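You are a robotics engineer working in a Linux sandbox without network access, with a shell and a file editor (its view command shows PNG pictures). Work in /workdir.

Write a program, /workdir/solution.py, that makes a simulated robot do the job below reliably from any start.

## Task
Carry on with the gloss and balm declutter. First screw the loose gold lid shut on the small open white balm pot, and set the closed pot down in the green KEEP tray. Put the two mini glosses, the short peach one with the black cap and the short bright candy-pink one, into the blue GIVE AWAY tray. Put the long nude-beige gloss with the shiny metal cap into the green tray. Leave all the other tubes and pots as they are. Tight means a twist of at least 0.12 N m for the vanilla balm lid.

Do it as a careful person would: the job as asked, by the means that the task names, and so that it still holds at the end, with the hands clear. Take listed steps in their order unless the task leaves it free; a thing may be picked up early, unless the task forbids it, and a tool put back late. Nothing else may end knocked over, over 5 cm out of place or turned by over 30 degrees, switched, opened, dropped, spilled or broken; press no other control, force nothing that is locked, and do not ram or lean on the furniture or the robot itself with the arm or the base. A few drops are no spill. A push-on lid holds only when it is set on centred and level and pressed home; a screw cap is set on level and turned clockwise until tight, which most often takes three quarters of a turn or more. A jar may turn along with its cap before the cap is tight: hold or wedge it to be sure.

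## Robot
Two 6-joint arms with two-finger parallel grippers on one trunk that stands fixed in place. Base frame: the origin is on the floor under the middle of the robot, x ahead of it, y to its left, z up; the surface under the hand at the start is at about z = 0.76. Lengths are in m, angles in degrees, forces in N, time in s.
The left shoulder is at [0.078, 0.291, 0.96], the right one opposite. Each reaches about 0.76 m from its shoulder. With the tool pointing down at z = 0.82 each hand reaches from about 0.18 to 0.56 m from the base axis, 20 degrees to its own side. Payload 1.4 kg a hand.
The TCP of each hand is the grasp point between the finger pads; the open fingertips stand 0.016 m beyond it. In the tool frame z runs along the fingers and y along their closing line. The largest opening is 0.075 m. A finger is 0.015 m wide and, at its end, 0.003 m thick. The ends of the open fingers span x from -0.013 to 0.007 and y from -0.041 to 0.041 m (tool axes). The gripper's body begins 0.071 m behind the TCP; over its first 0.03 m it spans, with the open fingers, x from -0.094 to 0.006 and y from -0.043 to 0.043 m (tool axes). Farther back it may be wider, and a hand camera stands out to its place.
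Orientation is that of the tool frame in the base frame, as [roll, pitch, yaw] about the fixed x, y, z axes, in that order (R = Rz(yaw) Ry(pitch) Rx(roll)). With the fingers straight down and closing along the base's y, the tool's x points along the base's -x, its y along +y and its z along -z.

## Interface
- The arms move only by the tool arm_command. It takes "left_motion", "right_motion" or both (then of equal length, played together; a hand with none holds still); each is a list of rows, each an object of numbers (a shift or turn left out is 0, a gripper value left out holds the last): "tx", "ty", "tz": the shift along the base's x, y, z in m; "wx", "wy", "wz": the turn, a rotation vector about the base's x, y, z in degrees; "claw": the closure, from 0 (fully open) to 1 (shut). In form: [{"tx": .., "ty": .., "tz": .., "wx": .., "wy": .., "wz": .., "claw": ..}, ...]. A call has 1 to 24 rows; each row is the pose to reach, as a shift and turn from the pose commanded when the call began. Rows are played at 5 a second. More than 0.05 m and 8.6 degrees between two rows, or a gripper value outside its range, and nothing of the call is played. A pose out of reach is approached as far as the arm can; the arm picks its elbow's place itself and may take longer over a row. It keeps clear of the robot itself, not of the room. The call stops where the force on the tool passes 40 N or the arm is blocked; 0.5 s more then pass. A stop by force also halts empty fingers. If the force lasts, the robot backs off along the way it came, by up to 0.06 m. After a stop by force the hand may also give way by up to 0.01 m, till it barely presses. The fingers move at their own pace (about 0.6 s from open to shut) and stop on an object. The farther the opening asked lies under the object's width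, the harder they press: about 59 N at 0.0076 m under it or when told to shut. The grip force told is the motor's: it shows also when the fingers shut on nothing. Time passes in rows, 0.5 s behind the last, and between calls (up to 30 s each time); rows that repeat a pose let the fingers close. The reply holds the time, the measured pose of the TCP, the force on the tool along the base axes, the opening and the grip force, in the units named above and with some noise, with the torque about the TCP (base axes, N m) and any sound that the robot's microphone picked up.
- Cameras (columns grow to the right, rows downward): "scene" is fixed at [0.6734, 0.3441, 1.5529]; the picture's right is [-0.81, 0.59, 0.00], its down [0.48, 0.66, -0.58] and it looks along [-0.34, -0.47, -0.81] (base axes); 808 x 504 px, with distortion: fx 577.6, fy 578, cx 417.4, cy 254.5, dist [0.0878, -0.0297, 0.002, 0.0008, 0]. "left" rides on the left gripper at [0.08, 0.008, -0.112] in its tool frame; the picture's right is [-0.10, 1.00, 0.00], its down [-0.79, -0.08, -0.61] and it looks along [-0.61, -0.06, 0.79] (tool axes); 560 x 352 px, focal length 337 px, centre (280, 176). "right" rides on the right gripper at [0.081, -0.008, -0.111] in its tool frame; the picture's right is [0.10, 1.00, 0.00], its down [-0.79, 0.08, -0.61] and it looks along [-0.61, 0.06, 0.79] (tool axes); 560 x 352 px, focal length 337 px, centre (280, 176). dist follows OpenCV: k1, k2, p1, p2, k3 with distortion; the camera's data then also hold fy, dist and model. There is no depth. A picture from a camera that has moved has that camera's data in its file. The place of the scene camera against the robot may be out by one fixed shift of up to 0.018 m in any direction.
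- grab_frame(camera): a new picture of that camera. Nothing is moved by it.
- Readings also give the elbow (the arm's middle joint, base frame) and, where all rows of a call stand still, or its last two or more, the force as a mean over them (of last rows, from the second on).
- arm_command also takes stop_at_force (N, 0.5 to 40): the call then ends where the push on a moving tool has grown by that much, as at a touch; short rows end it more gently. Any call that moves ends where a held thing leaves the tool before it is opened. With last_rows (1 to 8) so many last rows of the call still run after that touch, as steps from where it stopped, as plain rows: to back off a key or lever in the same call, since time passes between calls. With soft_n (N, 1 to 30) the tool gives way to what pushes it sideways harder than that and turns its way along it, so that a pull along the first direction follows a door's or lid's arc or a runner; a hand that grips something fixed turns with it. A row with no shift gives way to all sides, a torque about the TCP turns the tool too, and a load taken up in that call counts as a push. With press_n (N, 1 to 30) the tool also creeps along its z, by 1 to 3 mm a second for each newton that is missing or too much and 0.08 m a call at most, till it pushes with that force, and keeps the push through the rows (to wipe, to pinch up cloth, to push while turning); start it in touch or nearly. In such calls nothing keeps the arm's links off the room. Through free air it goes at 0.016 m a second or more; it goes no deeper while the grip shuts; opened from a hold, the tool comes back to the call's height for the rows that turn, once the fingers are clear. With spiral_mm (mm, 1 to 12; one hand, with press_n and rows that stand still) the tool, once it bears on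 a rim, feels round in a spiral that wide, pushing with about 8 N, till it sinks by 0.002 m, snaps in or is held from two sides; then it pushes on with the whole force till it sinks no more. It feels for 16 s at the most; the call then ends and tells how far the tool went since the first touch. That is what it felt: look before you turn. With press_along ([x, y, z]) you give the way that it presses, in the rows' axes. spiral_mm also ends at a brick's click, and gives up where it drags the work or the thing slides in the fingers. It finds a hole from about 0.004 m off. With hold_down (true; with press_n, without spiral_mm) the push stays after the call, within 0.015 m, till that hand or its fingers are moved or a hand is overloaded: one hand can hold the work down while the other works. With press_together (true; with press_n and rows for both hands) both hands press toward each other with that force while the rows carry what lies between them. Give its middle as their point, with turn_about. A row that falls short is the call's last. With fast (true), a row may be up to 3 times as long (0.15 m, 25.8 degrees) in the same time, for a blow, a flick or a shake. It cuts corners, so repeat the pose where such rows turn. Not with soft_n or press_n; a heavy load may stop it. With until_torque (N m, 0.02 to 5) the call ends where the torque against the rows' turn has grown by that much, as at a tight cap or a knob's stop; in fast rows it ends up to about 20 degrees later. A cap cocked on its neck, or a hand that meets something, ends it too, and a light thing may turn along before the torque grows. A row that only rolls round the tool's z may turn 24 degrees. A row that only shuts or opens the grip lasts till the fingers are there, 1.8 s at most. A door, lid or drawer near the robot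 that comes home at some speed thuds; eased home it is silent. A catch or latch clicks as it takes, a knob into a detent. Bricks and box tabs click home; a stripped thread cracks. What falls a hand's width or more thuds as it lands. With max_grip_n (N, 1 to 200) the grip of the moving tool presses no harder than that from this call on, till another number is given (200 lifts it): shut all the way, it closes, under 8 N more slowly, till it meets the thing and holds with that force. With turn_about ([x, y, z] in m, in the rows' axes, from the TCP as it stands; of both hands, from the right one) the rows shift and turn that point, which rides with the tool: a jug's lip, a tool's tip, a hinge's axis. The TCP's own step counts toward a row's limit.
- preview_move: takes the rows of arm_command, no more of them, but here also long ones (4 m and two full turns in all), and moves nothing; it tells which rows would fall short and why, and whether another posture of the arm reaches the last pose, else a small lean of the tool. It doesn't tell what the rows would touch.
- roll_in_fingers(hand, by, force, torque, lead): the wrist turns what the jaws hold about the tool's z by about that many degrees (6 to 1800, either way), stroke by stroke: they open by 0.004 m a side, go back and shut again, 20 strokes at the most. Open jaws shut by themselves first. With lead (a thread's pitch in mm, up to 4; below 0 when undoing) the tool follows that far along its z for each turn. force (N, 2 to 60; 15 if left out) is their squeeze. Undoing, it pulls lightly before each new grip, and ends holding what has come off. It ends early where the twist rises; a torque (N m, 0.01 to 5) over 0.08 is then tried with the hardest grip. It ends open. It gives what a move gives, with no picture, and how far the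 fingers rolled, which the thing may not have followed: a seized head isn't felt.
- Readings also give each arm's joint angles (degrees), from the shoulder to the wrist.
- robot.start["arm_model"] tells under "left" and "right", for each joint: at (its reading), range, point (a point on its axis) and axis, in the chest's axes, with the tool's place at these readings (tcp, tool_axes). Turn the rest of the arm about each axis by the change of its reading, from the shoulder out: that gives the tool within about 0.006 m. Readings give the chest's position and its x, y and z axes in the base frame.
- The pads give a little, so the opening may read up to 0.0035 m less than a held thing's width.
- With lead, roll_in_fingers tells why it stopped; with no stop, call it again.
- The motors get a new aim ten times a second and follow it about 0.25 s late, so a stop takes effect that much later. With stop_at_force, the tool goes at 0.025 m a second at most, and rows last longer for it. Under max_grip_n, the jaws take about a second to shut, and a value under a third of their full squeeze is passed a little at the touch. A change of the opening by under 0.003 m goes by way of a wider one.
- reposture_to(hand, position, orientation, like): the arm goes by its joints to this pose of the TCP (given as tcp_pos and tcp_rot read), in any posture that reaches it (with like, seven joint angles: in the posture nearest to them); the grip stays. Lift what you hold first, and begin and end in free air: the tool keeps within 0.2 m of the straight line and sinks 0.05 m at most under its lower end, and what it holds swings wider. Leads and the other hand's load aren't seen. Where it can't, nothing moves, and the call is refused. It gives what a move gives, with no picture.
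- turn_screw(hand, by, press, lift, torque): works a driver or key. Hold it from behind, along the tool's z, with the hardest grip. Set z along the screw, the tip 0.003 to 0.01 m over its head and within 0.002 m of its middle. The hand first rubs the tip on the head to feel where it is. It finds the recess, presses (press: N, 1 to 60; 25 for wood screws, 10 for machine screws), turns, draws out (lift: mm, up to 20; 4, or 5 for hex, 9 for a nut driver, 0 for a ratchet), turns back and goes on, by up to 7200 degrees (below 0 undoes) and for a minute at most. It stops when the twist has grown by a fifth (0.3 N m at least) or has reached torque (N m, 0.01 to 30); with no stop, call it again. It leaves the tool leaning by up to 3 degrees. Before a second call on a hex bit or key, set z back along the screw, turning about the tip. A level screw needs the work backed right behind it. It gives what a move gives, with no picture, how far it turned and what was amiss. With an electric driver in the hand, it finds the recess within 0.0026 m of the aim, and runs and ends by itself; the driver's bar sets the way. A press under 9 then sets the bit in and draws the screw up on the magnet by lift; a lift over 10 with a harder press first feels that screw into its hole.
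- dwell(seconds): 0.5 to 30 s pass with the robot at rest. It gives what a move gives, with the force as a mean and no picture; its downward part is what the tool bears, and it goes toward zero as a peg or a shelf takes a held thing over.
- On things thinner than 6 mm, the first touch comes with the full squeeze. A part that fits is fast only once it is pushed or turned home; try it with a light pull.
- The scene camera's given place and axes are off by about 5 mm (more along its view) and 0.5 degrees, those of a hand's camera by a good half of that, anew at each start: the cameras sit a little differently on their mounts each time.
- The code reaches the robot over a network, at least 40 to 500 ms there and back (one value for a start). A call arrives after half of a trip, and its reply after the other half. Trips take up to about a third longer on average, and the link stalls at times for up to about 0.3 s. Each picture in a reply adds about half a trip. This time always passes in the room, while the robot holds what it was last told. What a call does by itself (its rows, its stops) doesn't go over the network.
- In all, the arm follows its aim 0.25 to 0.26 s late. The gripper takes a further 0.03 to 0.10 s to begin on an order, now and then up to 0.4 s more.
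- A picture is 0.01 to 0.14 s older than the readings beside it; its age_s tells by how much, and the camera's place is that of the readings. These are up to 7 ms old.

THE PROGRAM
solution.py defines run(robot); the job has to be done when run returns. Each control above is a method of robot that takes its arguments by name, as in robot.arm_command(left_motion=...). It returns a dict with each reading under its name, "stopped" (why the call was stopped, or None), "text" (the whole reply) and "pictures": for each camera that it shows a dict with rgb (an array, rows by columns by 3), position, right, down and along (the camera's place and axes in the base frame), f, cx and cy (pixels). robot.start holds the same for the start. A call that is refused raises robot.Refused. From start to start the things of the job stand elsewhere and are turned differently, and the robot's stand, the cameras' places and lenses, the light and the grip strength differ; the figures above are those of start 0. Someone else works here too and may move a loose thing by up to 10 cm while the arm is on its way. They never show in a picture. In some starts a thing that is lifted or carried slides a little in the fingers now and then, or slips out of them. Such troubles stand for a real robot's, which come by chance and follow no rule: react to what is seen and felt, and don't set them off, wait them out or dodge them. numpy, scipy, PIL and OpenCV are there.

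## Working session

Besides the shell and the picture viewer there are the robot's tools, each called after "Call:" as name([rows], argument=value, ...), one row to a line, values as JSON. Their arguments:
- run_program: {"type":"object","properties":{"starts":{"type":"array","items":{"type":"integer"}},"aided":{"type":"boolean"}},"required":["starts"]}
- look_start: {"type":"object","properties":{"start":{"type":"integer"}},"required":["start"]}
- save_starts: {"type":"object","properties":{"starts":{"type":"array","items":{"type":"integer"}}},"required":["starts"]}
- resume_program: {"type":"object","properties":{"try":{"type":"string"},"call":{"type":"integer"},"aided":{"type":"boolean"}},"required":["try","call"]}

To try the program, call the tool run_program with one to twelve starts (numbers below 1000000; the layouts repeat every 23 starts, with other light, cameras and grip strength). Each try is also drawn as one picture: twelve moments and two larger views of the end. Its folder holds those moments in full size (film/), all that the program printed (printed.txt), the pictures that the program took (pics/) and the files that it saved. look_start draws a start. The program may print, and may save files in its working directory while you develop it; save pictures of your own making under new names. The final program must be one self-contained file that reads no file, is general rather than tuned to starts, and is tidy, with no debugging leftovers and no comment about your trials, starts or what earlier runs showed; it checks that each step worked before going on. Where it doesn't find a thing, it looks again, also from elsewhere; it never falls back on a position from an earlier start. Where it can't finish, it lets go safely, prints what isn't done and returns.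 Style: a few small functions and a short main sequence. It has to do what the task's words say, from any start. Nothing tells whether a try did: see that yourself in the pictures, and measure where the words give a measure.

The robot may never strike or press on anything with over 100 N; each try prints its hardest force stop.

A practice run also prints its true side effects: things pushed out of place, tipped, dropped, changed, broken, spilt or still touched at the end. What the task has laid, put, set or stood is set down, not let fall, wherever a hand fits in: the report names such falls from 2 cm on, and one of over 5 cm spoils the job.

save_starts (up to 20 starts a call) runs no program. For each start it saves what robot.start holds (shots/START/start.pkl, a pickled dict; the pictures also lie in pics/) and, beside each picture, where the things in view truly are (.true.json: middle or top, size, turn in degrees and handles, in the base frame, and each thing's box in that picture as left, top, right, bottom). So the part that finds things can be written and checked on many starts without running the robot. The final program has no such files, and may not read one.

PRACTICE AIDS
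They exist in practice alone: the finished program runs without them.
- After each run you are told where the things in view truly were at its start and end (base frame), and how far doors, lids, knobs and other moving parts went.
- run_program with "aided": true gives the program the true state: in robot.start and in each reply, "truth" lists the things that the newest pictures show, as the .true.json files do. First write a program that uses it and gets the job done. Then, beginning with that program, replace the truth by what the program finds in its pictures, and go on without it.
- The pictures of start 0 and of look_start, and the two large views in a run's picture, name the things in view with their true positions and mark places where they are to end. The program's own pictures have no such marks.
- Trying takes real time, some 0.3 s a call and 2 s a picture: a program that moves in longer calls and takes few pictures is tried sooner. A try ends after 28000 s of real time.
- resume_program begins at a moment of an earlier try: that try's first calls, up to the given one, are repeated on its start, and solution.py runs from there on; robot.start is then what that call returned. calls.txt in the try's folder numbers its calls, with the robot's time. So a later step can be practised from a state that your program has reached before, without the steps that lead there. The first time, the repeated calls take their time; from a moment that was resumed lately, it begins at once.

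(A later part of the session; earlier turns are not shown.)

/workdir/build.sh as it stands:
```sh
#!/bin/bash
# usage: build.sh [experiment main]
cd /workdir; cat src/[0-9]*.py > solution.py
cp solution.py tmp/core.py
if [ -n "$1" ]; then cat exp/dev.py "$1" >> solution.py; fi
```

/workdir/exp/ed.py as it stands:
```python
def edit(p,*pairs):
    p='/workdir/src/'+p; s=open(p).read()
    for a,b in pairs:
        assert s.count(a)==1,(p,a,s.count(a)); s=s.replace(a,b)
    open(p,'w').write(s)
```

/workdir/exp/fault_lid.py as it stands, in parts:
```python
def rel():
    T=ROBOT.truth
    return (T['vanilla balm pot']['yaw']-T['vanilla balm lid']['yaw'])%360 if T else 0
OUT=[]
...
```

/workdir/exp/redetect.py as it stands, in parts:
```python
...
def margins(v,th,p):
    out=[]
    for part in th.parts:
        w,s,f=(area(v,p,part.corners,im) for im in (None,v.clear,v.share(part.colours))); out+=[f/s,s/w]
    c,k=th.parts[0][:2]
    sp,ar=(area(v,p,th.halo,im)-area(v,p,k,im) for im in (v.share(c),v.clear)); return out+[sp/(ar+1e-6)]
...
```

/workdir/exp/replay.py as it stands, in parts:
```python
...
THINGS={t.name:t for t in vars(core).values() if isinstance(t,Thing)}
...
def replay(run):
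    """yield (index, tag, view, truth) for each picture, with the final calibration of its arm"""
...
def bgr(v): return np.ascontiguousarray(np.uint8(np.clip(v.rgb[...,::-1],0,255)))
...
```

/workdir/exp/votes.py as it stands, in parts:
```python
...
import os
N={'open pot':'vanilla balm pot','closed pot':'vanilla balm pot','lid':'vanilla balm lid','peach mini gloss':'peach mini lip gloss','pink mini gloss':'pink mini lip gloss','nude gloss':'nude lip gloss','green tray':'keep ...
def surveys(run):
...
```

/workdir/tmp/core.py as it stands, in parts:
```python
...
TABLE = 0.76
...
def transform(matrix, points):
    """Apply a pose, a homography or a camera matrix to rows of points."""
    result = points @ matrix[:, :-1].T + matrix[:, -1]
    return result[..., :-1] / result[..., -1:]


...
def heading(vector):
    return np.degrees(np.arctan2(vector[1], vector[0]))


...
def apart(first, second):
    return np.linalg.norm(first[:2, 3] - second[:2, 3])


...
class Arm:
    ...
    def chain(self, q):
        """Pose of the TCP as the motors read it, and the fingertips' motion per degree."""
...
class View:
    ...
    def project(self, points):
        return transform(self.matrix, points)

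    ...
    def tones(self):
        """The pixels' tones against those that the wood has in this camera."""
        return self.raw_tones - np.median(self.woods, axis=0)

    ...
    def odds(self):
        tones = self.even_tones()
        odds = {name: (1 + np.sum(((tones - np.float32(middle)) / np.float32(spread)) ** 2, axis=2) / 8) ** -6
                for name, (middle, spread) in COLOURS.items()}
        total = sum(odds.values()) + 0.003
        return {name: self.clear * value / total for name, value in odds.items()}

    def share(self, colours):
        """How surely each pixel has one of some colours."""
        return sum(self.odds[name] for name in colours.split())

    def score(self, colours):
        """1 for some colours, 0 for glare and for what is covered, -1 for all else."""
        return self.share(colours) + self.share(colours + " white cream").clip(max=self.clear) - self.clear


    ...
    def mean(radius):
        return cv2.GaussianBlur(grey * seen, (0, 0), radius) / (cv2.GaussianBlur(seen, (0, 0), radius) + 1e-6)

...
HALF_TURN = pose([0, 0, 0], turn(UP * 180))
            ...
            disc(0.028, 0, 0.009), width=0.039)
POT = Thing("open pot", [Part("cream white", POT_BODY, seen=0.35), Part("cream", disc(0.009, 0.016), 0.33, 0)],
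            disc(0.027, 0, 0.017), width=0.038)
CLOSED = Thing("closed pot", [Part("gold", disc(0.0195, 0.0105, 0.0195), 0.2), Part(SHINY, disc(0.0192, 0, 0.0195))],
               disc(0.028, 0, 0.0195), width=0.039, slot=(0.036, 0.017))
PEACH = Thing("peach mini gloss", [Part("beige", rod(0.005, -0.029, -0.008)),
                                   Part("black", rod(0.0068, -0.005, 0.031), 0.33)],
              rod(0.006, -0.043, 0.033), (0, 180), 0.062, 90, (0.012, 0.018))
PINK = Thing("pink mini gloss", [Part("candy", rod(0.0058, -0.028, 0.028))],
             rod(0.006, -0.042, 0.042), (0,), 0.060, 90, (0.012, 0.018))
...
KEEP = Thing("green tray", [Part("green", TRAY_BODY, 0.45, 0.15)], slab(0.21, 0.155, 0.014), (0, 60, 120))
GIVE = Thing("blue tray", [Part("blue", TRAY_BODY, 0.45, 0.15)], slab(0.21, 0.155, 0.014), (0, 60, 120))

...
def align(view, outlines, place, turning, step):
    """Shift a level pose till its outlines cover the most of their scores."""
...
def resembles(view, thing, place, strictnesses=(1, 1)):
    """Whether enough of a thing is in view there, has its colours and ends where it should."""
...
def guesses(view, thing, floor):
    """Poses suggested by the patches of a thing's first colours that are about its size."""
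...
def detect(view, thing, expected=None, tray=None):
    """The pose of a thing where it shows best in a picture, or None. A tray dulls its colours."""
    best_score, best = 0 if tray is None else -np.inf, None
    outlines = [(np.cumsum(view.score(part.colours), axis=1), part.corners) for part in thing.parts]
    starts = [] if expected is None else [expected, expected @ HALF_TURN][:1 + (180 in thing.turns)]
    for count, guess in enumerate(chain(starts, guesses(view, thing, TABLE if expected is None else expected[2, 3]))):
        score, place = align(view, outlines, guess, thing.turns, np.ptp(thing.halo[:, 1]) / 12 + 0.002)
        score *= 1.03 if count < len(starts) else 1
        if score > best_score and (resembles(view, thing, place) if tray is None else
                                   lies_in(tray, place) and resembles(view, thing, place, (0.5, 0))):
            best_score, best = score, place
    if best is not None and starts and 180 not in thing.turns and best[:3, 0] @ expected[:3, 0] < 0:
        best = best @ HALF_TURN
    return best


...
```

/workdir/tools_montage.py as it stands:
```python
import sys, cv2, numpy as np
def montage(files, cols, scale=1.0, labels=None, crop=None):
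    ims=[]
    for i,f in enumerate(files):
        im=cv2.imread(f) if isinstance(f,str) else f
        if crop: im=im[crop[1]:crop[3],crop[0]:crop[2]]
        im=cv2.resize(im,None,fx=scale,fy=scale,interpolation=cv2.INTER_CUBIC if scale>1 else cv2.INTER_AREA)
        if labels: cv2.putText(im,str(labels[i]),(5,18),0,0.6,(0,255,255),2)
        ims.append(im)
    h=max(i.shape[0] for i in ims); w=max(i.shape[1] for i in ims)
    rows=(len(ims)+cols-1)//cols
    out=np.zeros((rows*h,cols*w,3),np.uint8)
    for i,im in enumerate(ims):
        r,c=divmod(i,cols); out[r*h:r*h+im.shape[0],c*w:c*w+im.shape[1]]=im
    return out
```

View /workdir/tmp/m.png

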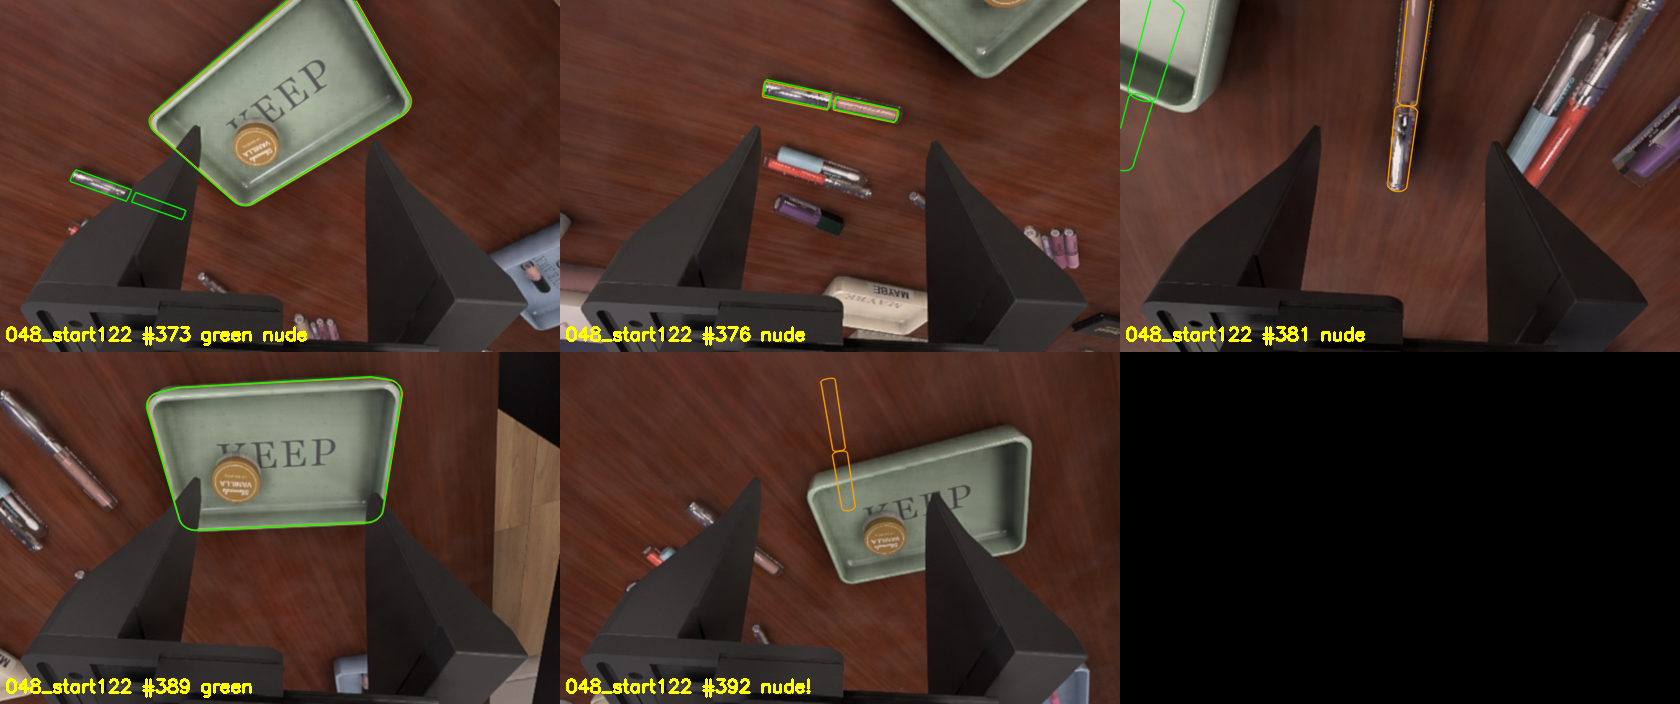

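```bash
cd /workdir/exp; cat show.py; cat replay.py; cat margins.py
```

```text
# show.py run:from-to ...   (call numbers; "!" = failed looks only)
from replay import *
ims=[]
for a in sys.argv[1:]:
    run,_,sel=a.partition(':')
    for i,tag,v,T in replay(run):
        if sel=='!': ok=any(p is None for _,p,_ in tag.get('notes',[]))
        elif sel: lo,hi=map(int,sel.split('-')); ok=lo<=tag['call']<=hi
        else: ok='notes' in tag
        if ok: ims.append(pic(run,tag,v))
ims=ims[:16]; n=len(ims)
cv2.imwrite('/workdir/tmp/m.png',montage(ims,2 if n<=4 else 3 if n<=9 else 4,1.0 if n<=9 else 0.8)); print(n)
import pickle,sys,numpy as np,glob,cv2
np.set_printoptions(precision=2,suppress=True,linewidth=220)
sys.path.insert(0,'/workdir/tmp'); sys.path.insert(0,'/workdir')
from core import *
import core
from tools_montage import montage
THINGS={t.name:t for t in vars(core).values() if isinstance(t,Thing)}
def load(run): return pickle.load(open(glob.glob('/workdir/runs/%s/log.pkl'%run)[0],'rb'))
def replay(run):
    """yield (index, tag, view, truth) for each picture, with the final calibration of its arm"""
    log=load(run)
    class R: start=log[0][2]
    arms={s:Arm(R,s) for s in ('left','right')}
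    for n,kw,r in log:
        if n=='mark:calib': arms[kw['side']].error=kw['error']
    truth={}; tag={}; out=[]; calls=0; known={}
    for i,(n,kw,r) in enumerate(log):
        for t in r.get('truth',[]):
            if 'centre' in t: truth[t['name']]=t
        if n=='mark:look': tag=kw
        if n=='mark:note':
            if out: out[-1][1].setdefault('notes',[]).append((kw['thing'],kw['place'],known.get(kw['thing'])))
            known[kw['thing']]=kw['place']
        if not n.startswith(('mark','start')): calls+=1
        if n=='dwell':
            for a in arms.values(): a.read(r)
        if n in('arm_command','reposture_to'):
            for s,a in arms.items():
                if s+'_motion' in kw or kw.get('hand')==s: a.read(r)
        if n=='grab_frame':
            c=kw['camera']
            if c in arms: arms[c].load=tag.get('load')
            out.append((i,dict(tag,camera=c,call=calls),View(r['pictures'][c],arms.get(c)),dict(truth))); tag={}
    return out
def bgr(v): return np.ascontiguousarray(np.uint8(np.clip(v.rgb[...,::-1],0,255)))
def draw(im,v,th,p,col):
    if p is not None and (transform(np.linalg.inv(v.camera)@p,th.halo)[:,2]>0.02).all():
        for _,c,*_ in th.parts: cv2.polylines(im,[cv2.convexHull(np.int32(16*v.project(transform(p,c))))],True,col,1,cv2.LINE_AA,4)
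def pic(run,tag,v):
    im=bgr(v); names=[]
    for name,p,before in tag.get('notes',[]):
        draw(im,v,THINGS[name],before,(0,160,255)); draw(im,v,THINGS[name],p,(0,255,0)); names.append(name.split()[0]+('' if p is not None else '!'))
    cv2.putText(im,'%s #%d %s'%(run,tag['call'],' '.join(names)),(5,340),0,0.6,(0,255,255),2); return cv2.resize(im,(560,352))
from redetect import *
for a in sys.argv[1:]:
    run,_,sel=a.partition(':')
    for i,tag,v,T in replay(run):
        if tag['call'] not in map(int,sel.split(',')): continue
        name,p,b=tag['notes'][0]; th=THINGS[name]
        outl=[(np.cumsum(v.score(part.colours),axis=1),part.corners) for part in th.parts]
        s,q=align(v,outl,b,th.turns,np.ptp(th.halo[:,1])/12+0.002)
        print(run,tag['call'],name,'shift %.1f'%(1000*apart(q,b)),np.array(margins(v,th,q)),'wood',np.median(v.woods,axis=0),v.woods[-1])
        for part in th.parts:
            m=np.zeros(v.rgb.shape[:2],np.uint8); cv2.fillConvexPoly(m,cv2.convexHull(np.int32(v.project(transform(b,part.corners)))),1)
            print('   ',np.percentile(v.tones[m>0],[10,50,90],axis=0).round(2).tolist(),np.median(v.rgb[m>0],axis=0),{k:round(float(o[m>0].mean()),2) for k,o in v.odds.items() if o[m>0].mean()>0.04})
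```

```bash
cd /workdir/exp; cat redetect.py; python3 margins.py 048_start122:381; cat > one.py <<'E'
from redetect import *
for i,tag,v,T in replay('048_start122'):
    if tag['call']==381:
        name,p,b=tag['notes'][0]; th=THINGS[name]
        print(np.array(margins(v,th,p)))
        outl=[(np.cumsum(v.score(part.colours),axis=1),part.corners) for part in th.parts]
        for g in chain([b,b@HALF_TURN],guesses(v,th,TABLE)):
            s,q=align(v,outl,g,th.turns,np.ptp(th.halo[:,1])/12+0.002)
            print(round(s),q[:2,3].round(3),round(heading(q[:3,0])),resembles(v,th,q),np.array(margins(v,th,q)))
        for part in th.parts:
            m=np.zeros(v.rgb.shape[:2],np.uint8); cv2.fillConvexPoly(m,cv2.convexHull(np.int32(v.project(transform(p,part.corners)))),1)
            print('   ',np.percentile(v.tones[m>0],[10,50,90],axis=0).round(2).tolist(),np.median(v.rgb[m>0],axis=0),{k:round(float(o[m>0].mean()),2) for k,o in v.odds.items() if o[m>0].mean()>0.04})
        cv2.imwrite('/workdir/tmp/m.png',np.hstack([bgr(v),np.uint8(255*np.dstack([v.share('white'),v.share('green'),v.share('beige')]))]))
E
python3 one.py
```

```text
# re-run the detector on the tracked looks of some runs and report margins
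from replay import *
import os
def margins(v,th,p):
    out=[]
    for part in th.parts:
        w,s,f=(area(v,p,part.corners,im) for im in (None,v.clear,v.share(part.colours))); out+=[f/s,s/w]
    c,k=th.parts[0][:2]
    sp,ar=(area(v,p,th.halo,im)-area(v,p,k,im) for im in (v.share(c),v.clear)); return out+[sp/(ar+1e-6)]
if __name__=='__main__':
  R={}; bad=[]
  for run in sorted(d for d in os.listdir('/workdir/runs') if d.startswith(tuple(sys.argv[1:]))):
    if not os.path.exists('/workdir/runs/%s/log.pkl'%run): continue
    for i,tag,v,T in replay(run):
        if 'notes' not in tag or 'load' not in tag: continue
        name,p,b=tag['notes'][0]; th=THINGS[name]
        if b is None: continue
        q=detect(v,th,b)
        if q is None:
            print(run,tag['call'],name,'FAIL',np.array(margins(v,th,b))); tag['notes']=[(name,q,b)]; bad.append(pic(run,tag,v))
        else: R.setdefault(name,[]).append(margins(v,th,q))
        for c in('odds','tones'): v.__dict__.pop(c,None)
  for k,L in R.items(): print('%-17s'%k,len(L),'min',np.min(L,0),'p5',np.percentile(L,5,axis=0),'med',np.median(L,0),'max spill %.2f'%np.max(L,0)[-1])
  if bad: cv2.imwrite('/workdir/tmp/m.png',montage(bad[:9],3,1.0))
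048_start122 381 nude gloss shift 4.4 [0.86 1.   0.62 1.   0.12] wood [0.56 0.27 4.01] [0.55 0.25 4.07]
    [[-0.28, -0.29, -0.07], [-0.26, -0.22, 0.59], [-0.25, -0.18, 0.77]] [120.  88.  83.] {'beige': 0.74, 'mauve': 0.17}
    [[-0.51, -0.4, -0.09], [-0.43, -0.25, 0.53], [-0.06, -0.11, 1.33]] [103.  84.  86.] {'wood': 0.14, 'white': 0.31, 'beige': 0.14, 'mauve': 0.06, 'blue': 0.24}
[0.46 0.87 0.97 0.98 0.04]
2330 [ 0.53 -0.19] -83 True [0.86 1.   0.62 1.   0.12]
1860 [ 0.52 -0.14] 96 False [0.87 1.   1.   0.   0.14]
1860 [ 0.52 -0.14] 96 False [0.86 1.   1.   0.   0.14]
2330 [ 0.53 -0.19] -83 True [0.86 1.   0.62 1.   0.12]
54 [ 0.34 -0.22] -178 False [0.53 0.22 1.   0.   0.25]
0 [ 0.46 -0.33] -81 False [1. 0. 1. 0. 0.]
29 [ 0.33 -0.35] 135 False [0.53 0.46 1.   0.   0.38]
61 [ 0.36 -0.41] -75 False [0.57 0.51 1.   0.   0.31]
3069 [ 0.39 -0.21] 61 False [0.43 0.51 0.98 0.97 0.02]
0 [ 0.35 -0.28] -101 False [1. 0. 1. 0. 0.]
    [[-0.23, -0.14, 0.38], [-0.19, -0.13, 0.42], [-0.18, -0.12, 0.48]] [108.  74.  64.] {'wood': 0.25, 'gold': 0.14, 'beige': 0.46}
    [[-0.63, -0.2, 0.13], [-0.56, -0.19, 1.17], [-0.56, -0.06, 1.26]] [178. 178. 166.] {'white': 0.12, 'green': 0.81, 'blue': 0.04}
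```

```bash
cd /workdir; cp tmp/core.py tmp/core_old.py 2>/dev/null; cat src/[0-9]*.py > tmp/core_old.py; cd exp; cat ed.py; python3 - <<'E'
from ed import edit
edit('40_things.py',("""        score *= 1.03 if count < len(starts) else 1
""","""        score *= 1.03 if count < len(starts) else 0.5 if starts and apart(place, expected) > 0.03 else 1
"""),('"""The pose of a thing where it shows best in a picture, or None. A tray dulls its colours."""','"""The pose of a thing where it shows best, the expected one preferred, or None. A tray dulls its colours."""'))
E
cd ..; ./build.sh; diff tmp/core.py tmp/core_old.py
cat > exp/cmpdet.py <<'E'
from replay import *
import os, core_old
N={'open pot':'vanilla balm pot','closed pot':'vanilla balm pot','lid':'vanilla balm lid','peach mini gloss':'peach mini lip gloss','pink mini gloss':'pink mini lip gloss','nude gloss':'nude lip gloss','green tray':'keep tray','blue tray':'give away tray'}
n=0
for run in sorted(d for d in os.listdir('/workdir/runs') if d.startswith(tuple(sys.argv[1:]))):
    if not os.path.exists('/workdir/runs/%s/log.pkl'%run): continue
    for i,tag,v,T in replay(run):
        if 'notes' not in tag or 'load' not in tag: continue
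        name,p,b=tag['notes'][0]; th=THINGS[name]
        if b is None: continue
        n+=1
        if p is not None and apart(p,b)<0.01: continue
        q,o=detect(v,th,b),core_old.detect(v,th,b)
        f=lambda x: None if x is None else (x[:2,3]*1000).round().tolist()
        if f(q)!=f(o) or f(q)!=f(p): print(run,tag['call'],name,'exp',f(b),'logged',f(p),'old',f(o),'new',f(q),'true',T.get(N[name],{}).get('centre'),flush=True)
        for c in('odds','tones'): v.__dict__.pop(c,None)
print(n,'looks')
E
cd exp; time python3 cmpdet.py 03 04 2>&1 | awk '{print}' | cut -c1-200 | tail -60
```

```text
def edit(p,*pairs):
    p='/workdir/src/'+p; s=open(p).read()
    for a,b in pairs:
        assert s.count(a)==1,(p,a,s.count(a)); s=s.replace(a,b)
    open(p,'w').write(s)
668c668
<     """The pose of a thing where it shows best, the expected one preferred, or None. A tray dulls its colours."""
---
>     """The pose of a thing where it shows best in a picture, or None. A tray dulls its colours."""
674c674
<         score *= 1.03 if count < len(starts) else 0.5 if starts and apart(place, expected) > 0.03 else 1
---
>         score *= 1.03 if count < len(starts) else 1
042_start104 71 open pot exp [496.0, 65.0] logged None old [494.0, 65.0] new [494.0, 65.0] true None
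042_start104 268 closed pot exp [345.0, 70.0] logged [341.0, 61.0] old [336.0, 70.0] new [336.0, 70.0] true None
042_start105 137 closed pot exp [358.0, 99.0] logged [383.0, 98.0] old [383.0, 99.0] new [383.0, 99.0] true None
042_start105 197 closed pot exp [383.0, 98.0] logged [383.0, 86.0] old [375.0, 96.0] new [375.0, 96.0] true None
042_start105 209 closed pot exp [383.0, 86.0] logged [373.0, 90.0] old [374.0, 83.0] new [374.0, 83.0] true None
043_start77 146 open pot exp [464.0, 100.0] logged [427.0, 230.0] old None new None true [0.439, 0.231, 0.768]
043_start77 336 lid exp [510.0, 10.0] logged [484.0, 76.0] old [485.0, 81.0] new [485.0, 81.0] true [0.494, 0.076, 0.764]
043_start77 485 closed pot exp [419.0, 298.0] logged [409.0, 304.0] old [414.0, 295.0] new [414.0, 295.0] true [0.432, 0.299, 0.768]
043_start77 592 closed pot exp [408.0, 306.0] logged [356.0, 104.0] old None new None true [0.368, 0.104, 0.768]
043_start77 908 pink mini gloss exp [603.0, 218.0] logged [412.0, 194.0] old None new None true [0.416, 0.181, 0.766]
043_start78 153 open pot exp [459.0, -92.0] logged [439.0, -160.0] old None new None true [0.439, -0.158, 0.768]
043_start78 273 lid exp [520.0, -143.0] logged [500.0, -148.0] old None new None true [0.5, -0.147, 0.764]
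043_start78 1139 peach mini gloss exp [594.0, 67.0] logged [576.0, 70.0] old None new None true [0.573, 0.064, 0.767]
043_start78 1259 pink mini gloss exp [609.0, 63.0] logged [488.0, 83.0] old [495.0, 88.0] new [495.0, 88.0] true [0.488, 0.076, 0.766]
043_start78 1378 nude gloss exp [529.0, -285.0] logged [471.0, -247.0] old None new None true [0.47, -0.23, 0.767]
043_start80 146 open pot exp [522.0, 97.0] logged [339.0, -86.0] old None new None true [0.326, -0.09, 0.768]
043_start80 263 lid exp [512.0, -37.0] logged [465.0, -58.0] old [464.0, -57.0] new [464.0, -57.0] true [0.473, -0.059, 0.764]
043_start80 377 closed pot exp [342.0, -61.0] logged [350.0, -67.0] old [341.0, -69.0] new [341.0, -69.0] true [0.349, -0.06, 0.768]
043_start80 390 closed pot exp [350.0, -67.0] logged [341.0, -73.0] old [348.0, -74.0] new [348.0, -74.0] true [0.357, -0.067, 0.768]
043_start80 508 closed pot exp [339.0, -69.0] logged [341.0, -107.0] old None new None true [0.349, -0.109, 0.768]
043_start80 637 peach mini gloss exp [610.0, 180.0] logged [575.0, 175.0] old None new None true [0.552, 0.156, 0.767]
043_start80 758 pink mini gloss exp [622.0, 173.0] logged [500.0, 142.0] old [480.0, 139.0] new [480.0, 139.0] true [0.49, 0.123, 0.766]
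043_start80 893 nude gloss exp [522.0, -183.0] logged [496.0, -184.0] old None new None true [0.499, -0.17, 0.767]
044_start106 70 open pot exp [490.0, 123.0] logged None old [489.0, 123.0] new [489.0, 123.0] true [0.489, 0.12, 0.768]
044_start106 258 closed pot exp [355.0, 101.0] logged [355.0, 90.0] old [346.0, 101.0] new [346.0, 101.0] true [0.355, 0.1, 0.768]
044_start106 269 closed pot exp [355.0, 90.0] logged [347.0, 97.0] old [347.0, 89.0] new [347.0, 89.0] true [0.355, 0.087, 0.768]
044_start106 298 closed pot exp [351.0, 96.0] logged [346.0, 87.0] old [347.0, 76.0] new [347.0, 76.0] true [0.351, 0.093, 0.768]
044_start108 191 closed pot exp [399.0, 149.0] logged [391.0, 156.0] old [390.0, 145.0] new [390.0, 145.0] true [0.398, 0.148, 0.768]
044_start108 244 green tray exp [302.0, -58.0] logged [318.0, -54.0] old [318.0, -53.0] new [318.0, -53.0] true [0.317, -0.056, 0.774]
044_start109 215 green tray exp [295.0, -196.0] logged [272.0, -146.0] old [271.0, -145.0] new [271.0, -145.0] true [0.281, -0.144, 0.774]
044_start110 198 closed pot exp [370.0, -143.0] logged [361.0, -152.0] old [368.0, -150.0] new [368.0, -150.0] true [0.366, -0.147, 0.768]
044_start110 210 closed pot exp [361.0, -152.0] logged [349.0, -147.0] old [360.0, -159.0] new [360.0, -159.0] true [0.356, -0.155, 0.768]
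044_start111 182 closed pot exp [354.0, 96.0] logged [351.0, 86.0] old [346.0, 95.0] new [346.0, 95.0] true [0.355, 0.092, 0.768]
044_start111 194 closed pot exp [351.0, 86.0] logged [343.0, 93.0] old [343.0, 85.0] new [343.0, 85.0] true [0.352, 0.083, 0.768]
044_start112 167 closed pot exp [433.0, -332.0] logged [440.0, -340.0] old [428.0, -337.0] new [428.0, -337.0] true [0.44, -0.337, 0.768]
044_start113 181 closed pot exp [372.0, -281.0] logged [373.0, -291.0] old [367.0, -287.0] new [367.0, -287.0] true [0.386, -0.278, 0.768]
045_start114 283 lid exp [484.0, -100.0] logged [335.0, -36.0] old None new None true [0.328, -0.036, 0.775]
045_start114 809 closed pot exp [345.0, -90.0] logged [339.0, -61.0] old [341.0, -35.0] new [341.0, -35.0] true [0.325, -0.053, 0.768]
045_start114 1145 pink mini gloss exp [568.0, 125.0] logged [494.0, 152.0] old [506.0, 144.0] new [506.0, 144.0] true [0.485, 0.135, 0.766]
045_start114 1284 nude gloss exp [494.0, -242.0] logged [400.0, -204.0] old None new None true [0.394, -0.203, 0.795]
045_start114 1287 nude gloss exp [400.0, -204.0] logged [407.0, -227.0] old [409.0, -228.0] new [409.0, -228.0] true [0.394, -0.203, 0.795]
045_start114 1291 nude gloss exp [407.0, -227.0] logged [401.0, -209.0] old [400.0, -211.0] new [400.0, -211.0] true [0.394, -0.203, 0.795]
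045_start115 159 open pot exp [524.0, -18.0] logged [505.0, -27.0] old [503.0, -26.0] new [503.0, -26.0] true [0.508, -0.026, 0.768]
045_start115 280 lid exp [515.0, -93.0] logged [480.0, -189.0] old None new None true [0.484, -0.188, 0.764]
045_start115 469 closed pot exp [399.0, -300.0] logged [403.0, -310.0] old [395.0, -305.0] new [395.0, -305.0] true [0.406, -0.296, 0.768]
045_start115 481 closed pot exp [403.0, -310.0] logged [393.0, -307.0] old [399.0, -314.0] new [399.0, -314.0] true [0.41, -0.305, 0.768]
046_start116 187 lid exp [519.0, -84.0] logged [475.0, -170.0] old None new None true [0.475, -0.174, 0.764]
046_start116 323 closed pot exp [419.0, -285.0] logged [411.0, -280.0] old [414.0, -292.0] new [414.0, -292.0] true [0.421, -0.292, 0.768]
046_start117 179 lid exp [557.0, -91.0] logged [346.0, 71.0] old None new None true [0.365, 0.072, 0.775]
046_start117 532 lid exp [294.0, 94.0] logged [283.0, 90.0] old None new None true [0.298, 0.091, 0.764]
046_start118 198 lid exp [512.0, -88.0] logged [414.0, -150.0] old None new None true [0.422, -0.145, 0.775]
047_start114 387 lid exp [327.0, 81.0] logged [337.0, 70.0] old [336.0, 70.0] new [336.0, 70.0] true [0.321, 0.077, 0.764]
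047_start114 487 closed pot exp [340.0, -63.0] logged [349.0, -68.0] old [341.0, -71.0] new [341.0, -71.0] true [0.325, -0.055, 0.768]
047_start117 188 lid exp [557.0, -92.0] logged [347.0, 71.0] old None new None true [0.367, 0.071, 0.775]
048_start119 195 closed pot exp [434.0, 326.0] logged [442.0, 316.0] old [430.0, 320.0] new [430.0, 320.0] true [0.416, 0.331, 0.768]
048_start120 211 closed pot exp [360.0, -74.0] logged [348.0, -81.0] old [359.0, -81.0] new [359.0, -81.0] true [0.374, -0.069, 0.768]
048_start121 180 closed pot exp [410.0, 191.0] logged [414.0, 180.0] old [403.0, 186.0] new [403.0, 186.0] true [0.401, 0.193, 0.768]
048_start122 381 nude gloss exp [531.0, -188.0] logged [396.0, -213.0] old [530.0, -193.0] new [530.0, -193.0] true [0.529, -0.165, 0.767]
048_start137 265 closed pot exp [338.0, -62.0] logged [348.0, -65.0] old [338.0, -71.0] new [338.0, -71.0] true [0.323, -0.053, 0.768]
2784 looks
real	1m45.308s
user	1m36.890s
sys	0m4.884s
```

```bash
cd /workdir; ./build.sh; awk 'length>120' solution.py | wc -l; grep -n -i -E "pickle|open\(|truth|print\(|debug|trial" solution.py; python3 -c "import ast,solution; print('ok')"; wc -l solution.py
```

```text
0
1093:            print("Trying again:", setback)
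1101:        print("Not done: the lid is not tight on the balm pot.")
1106:            print(f"Not done: the {thing.name} is not in the {tray.name}.")
ok
1108 solution.py
```

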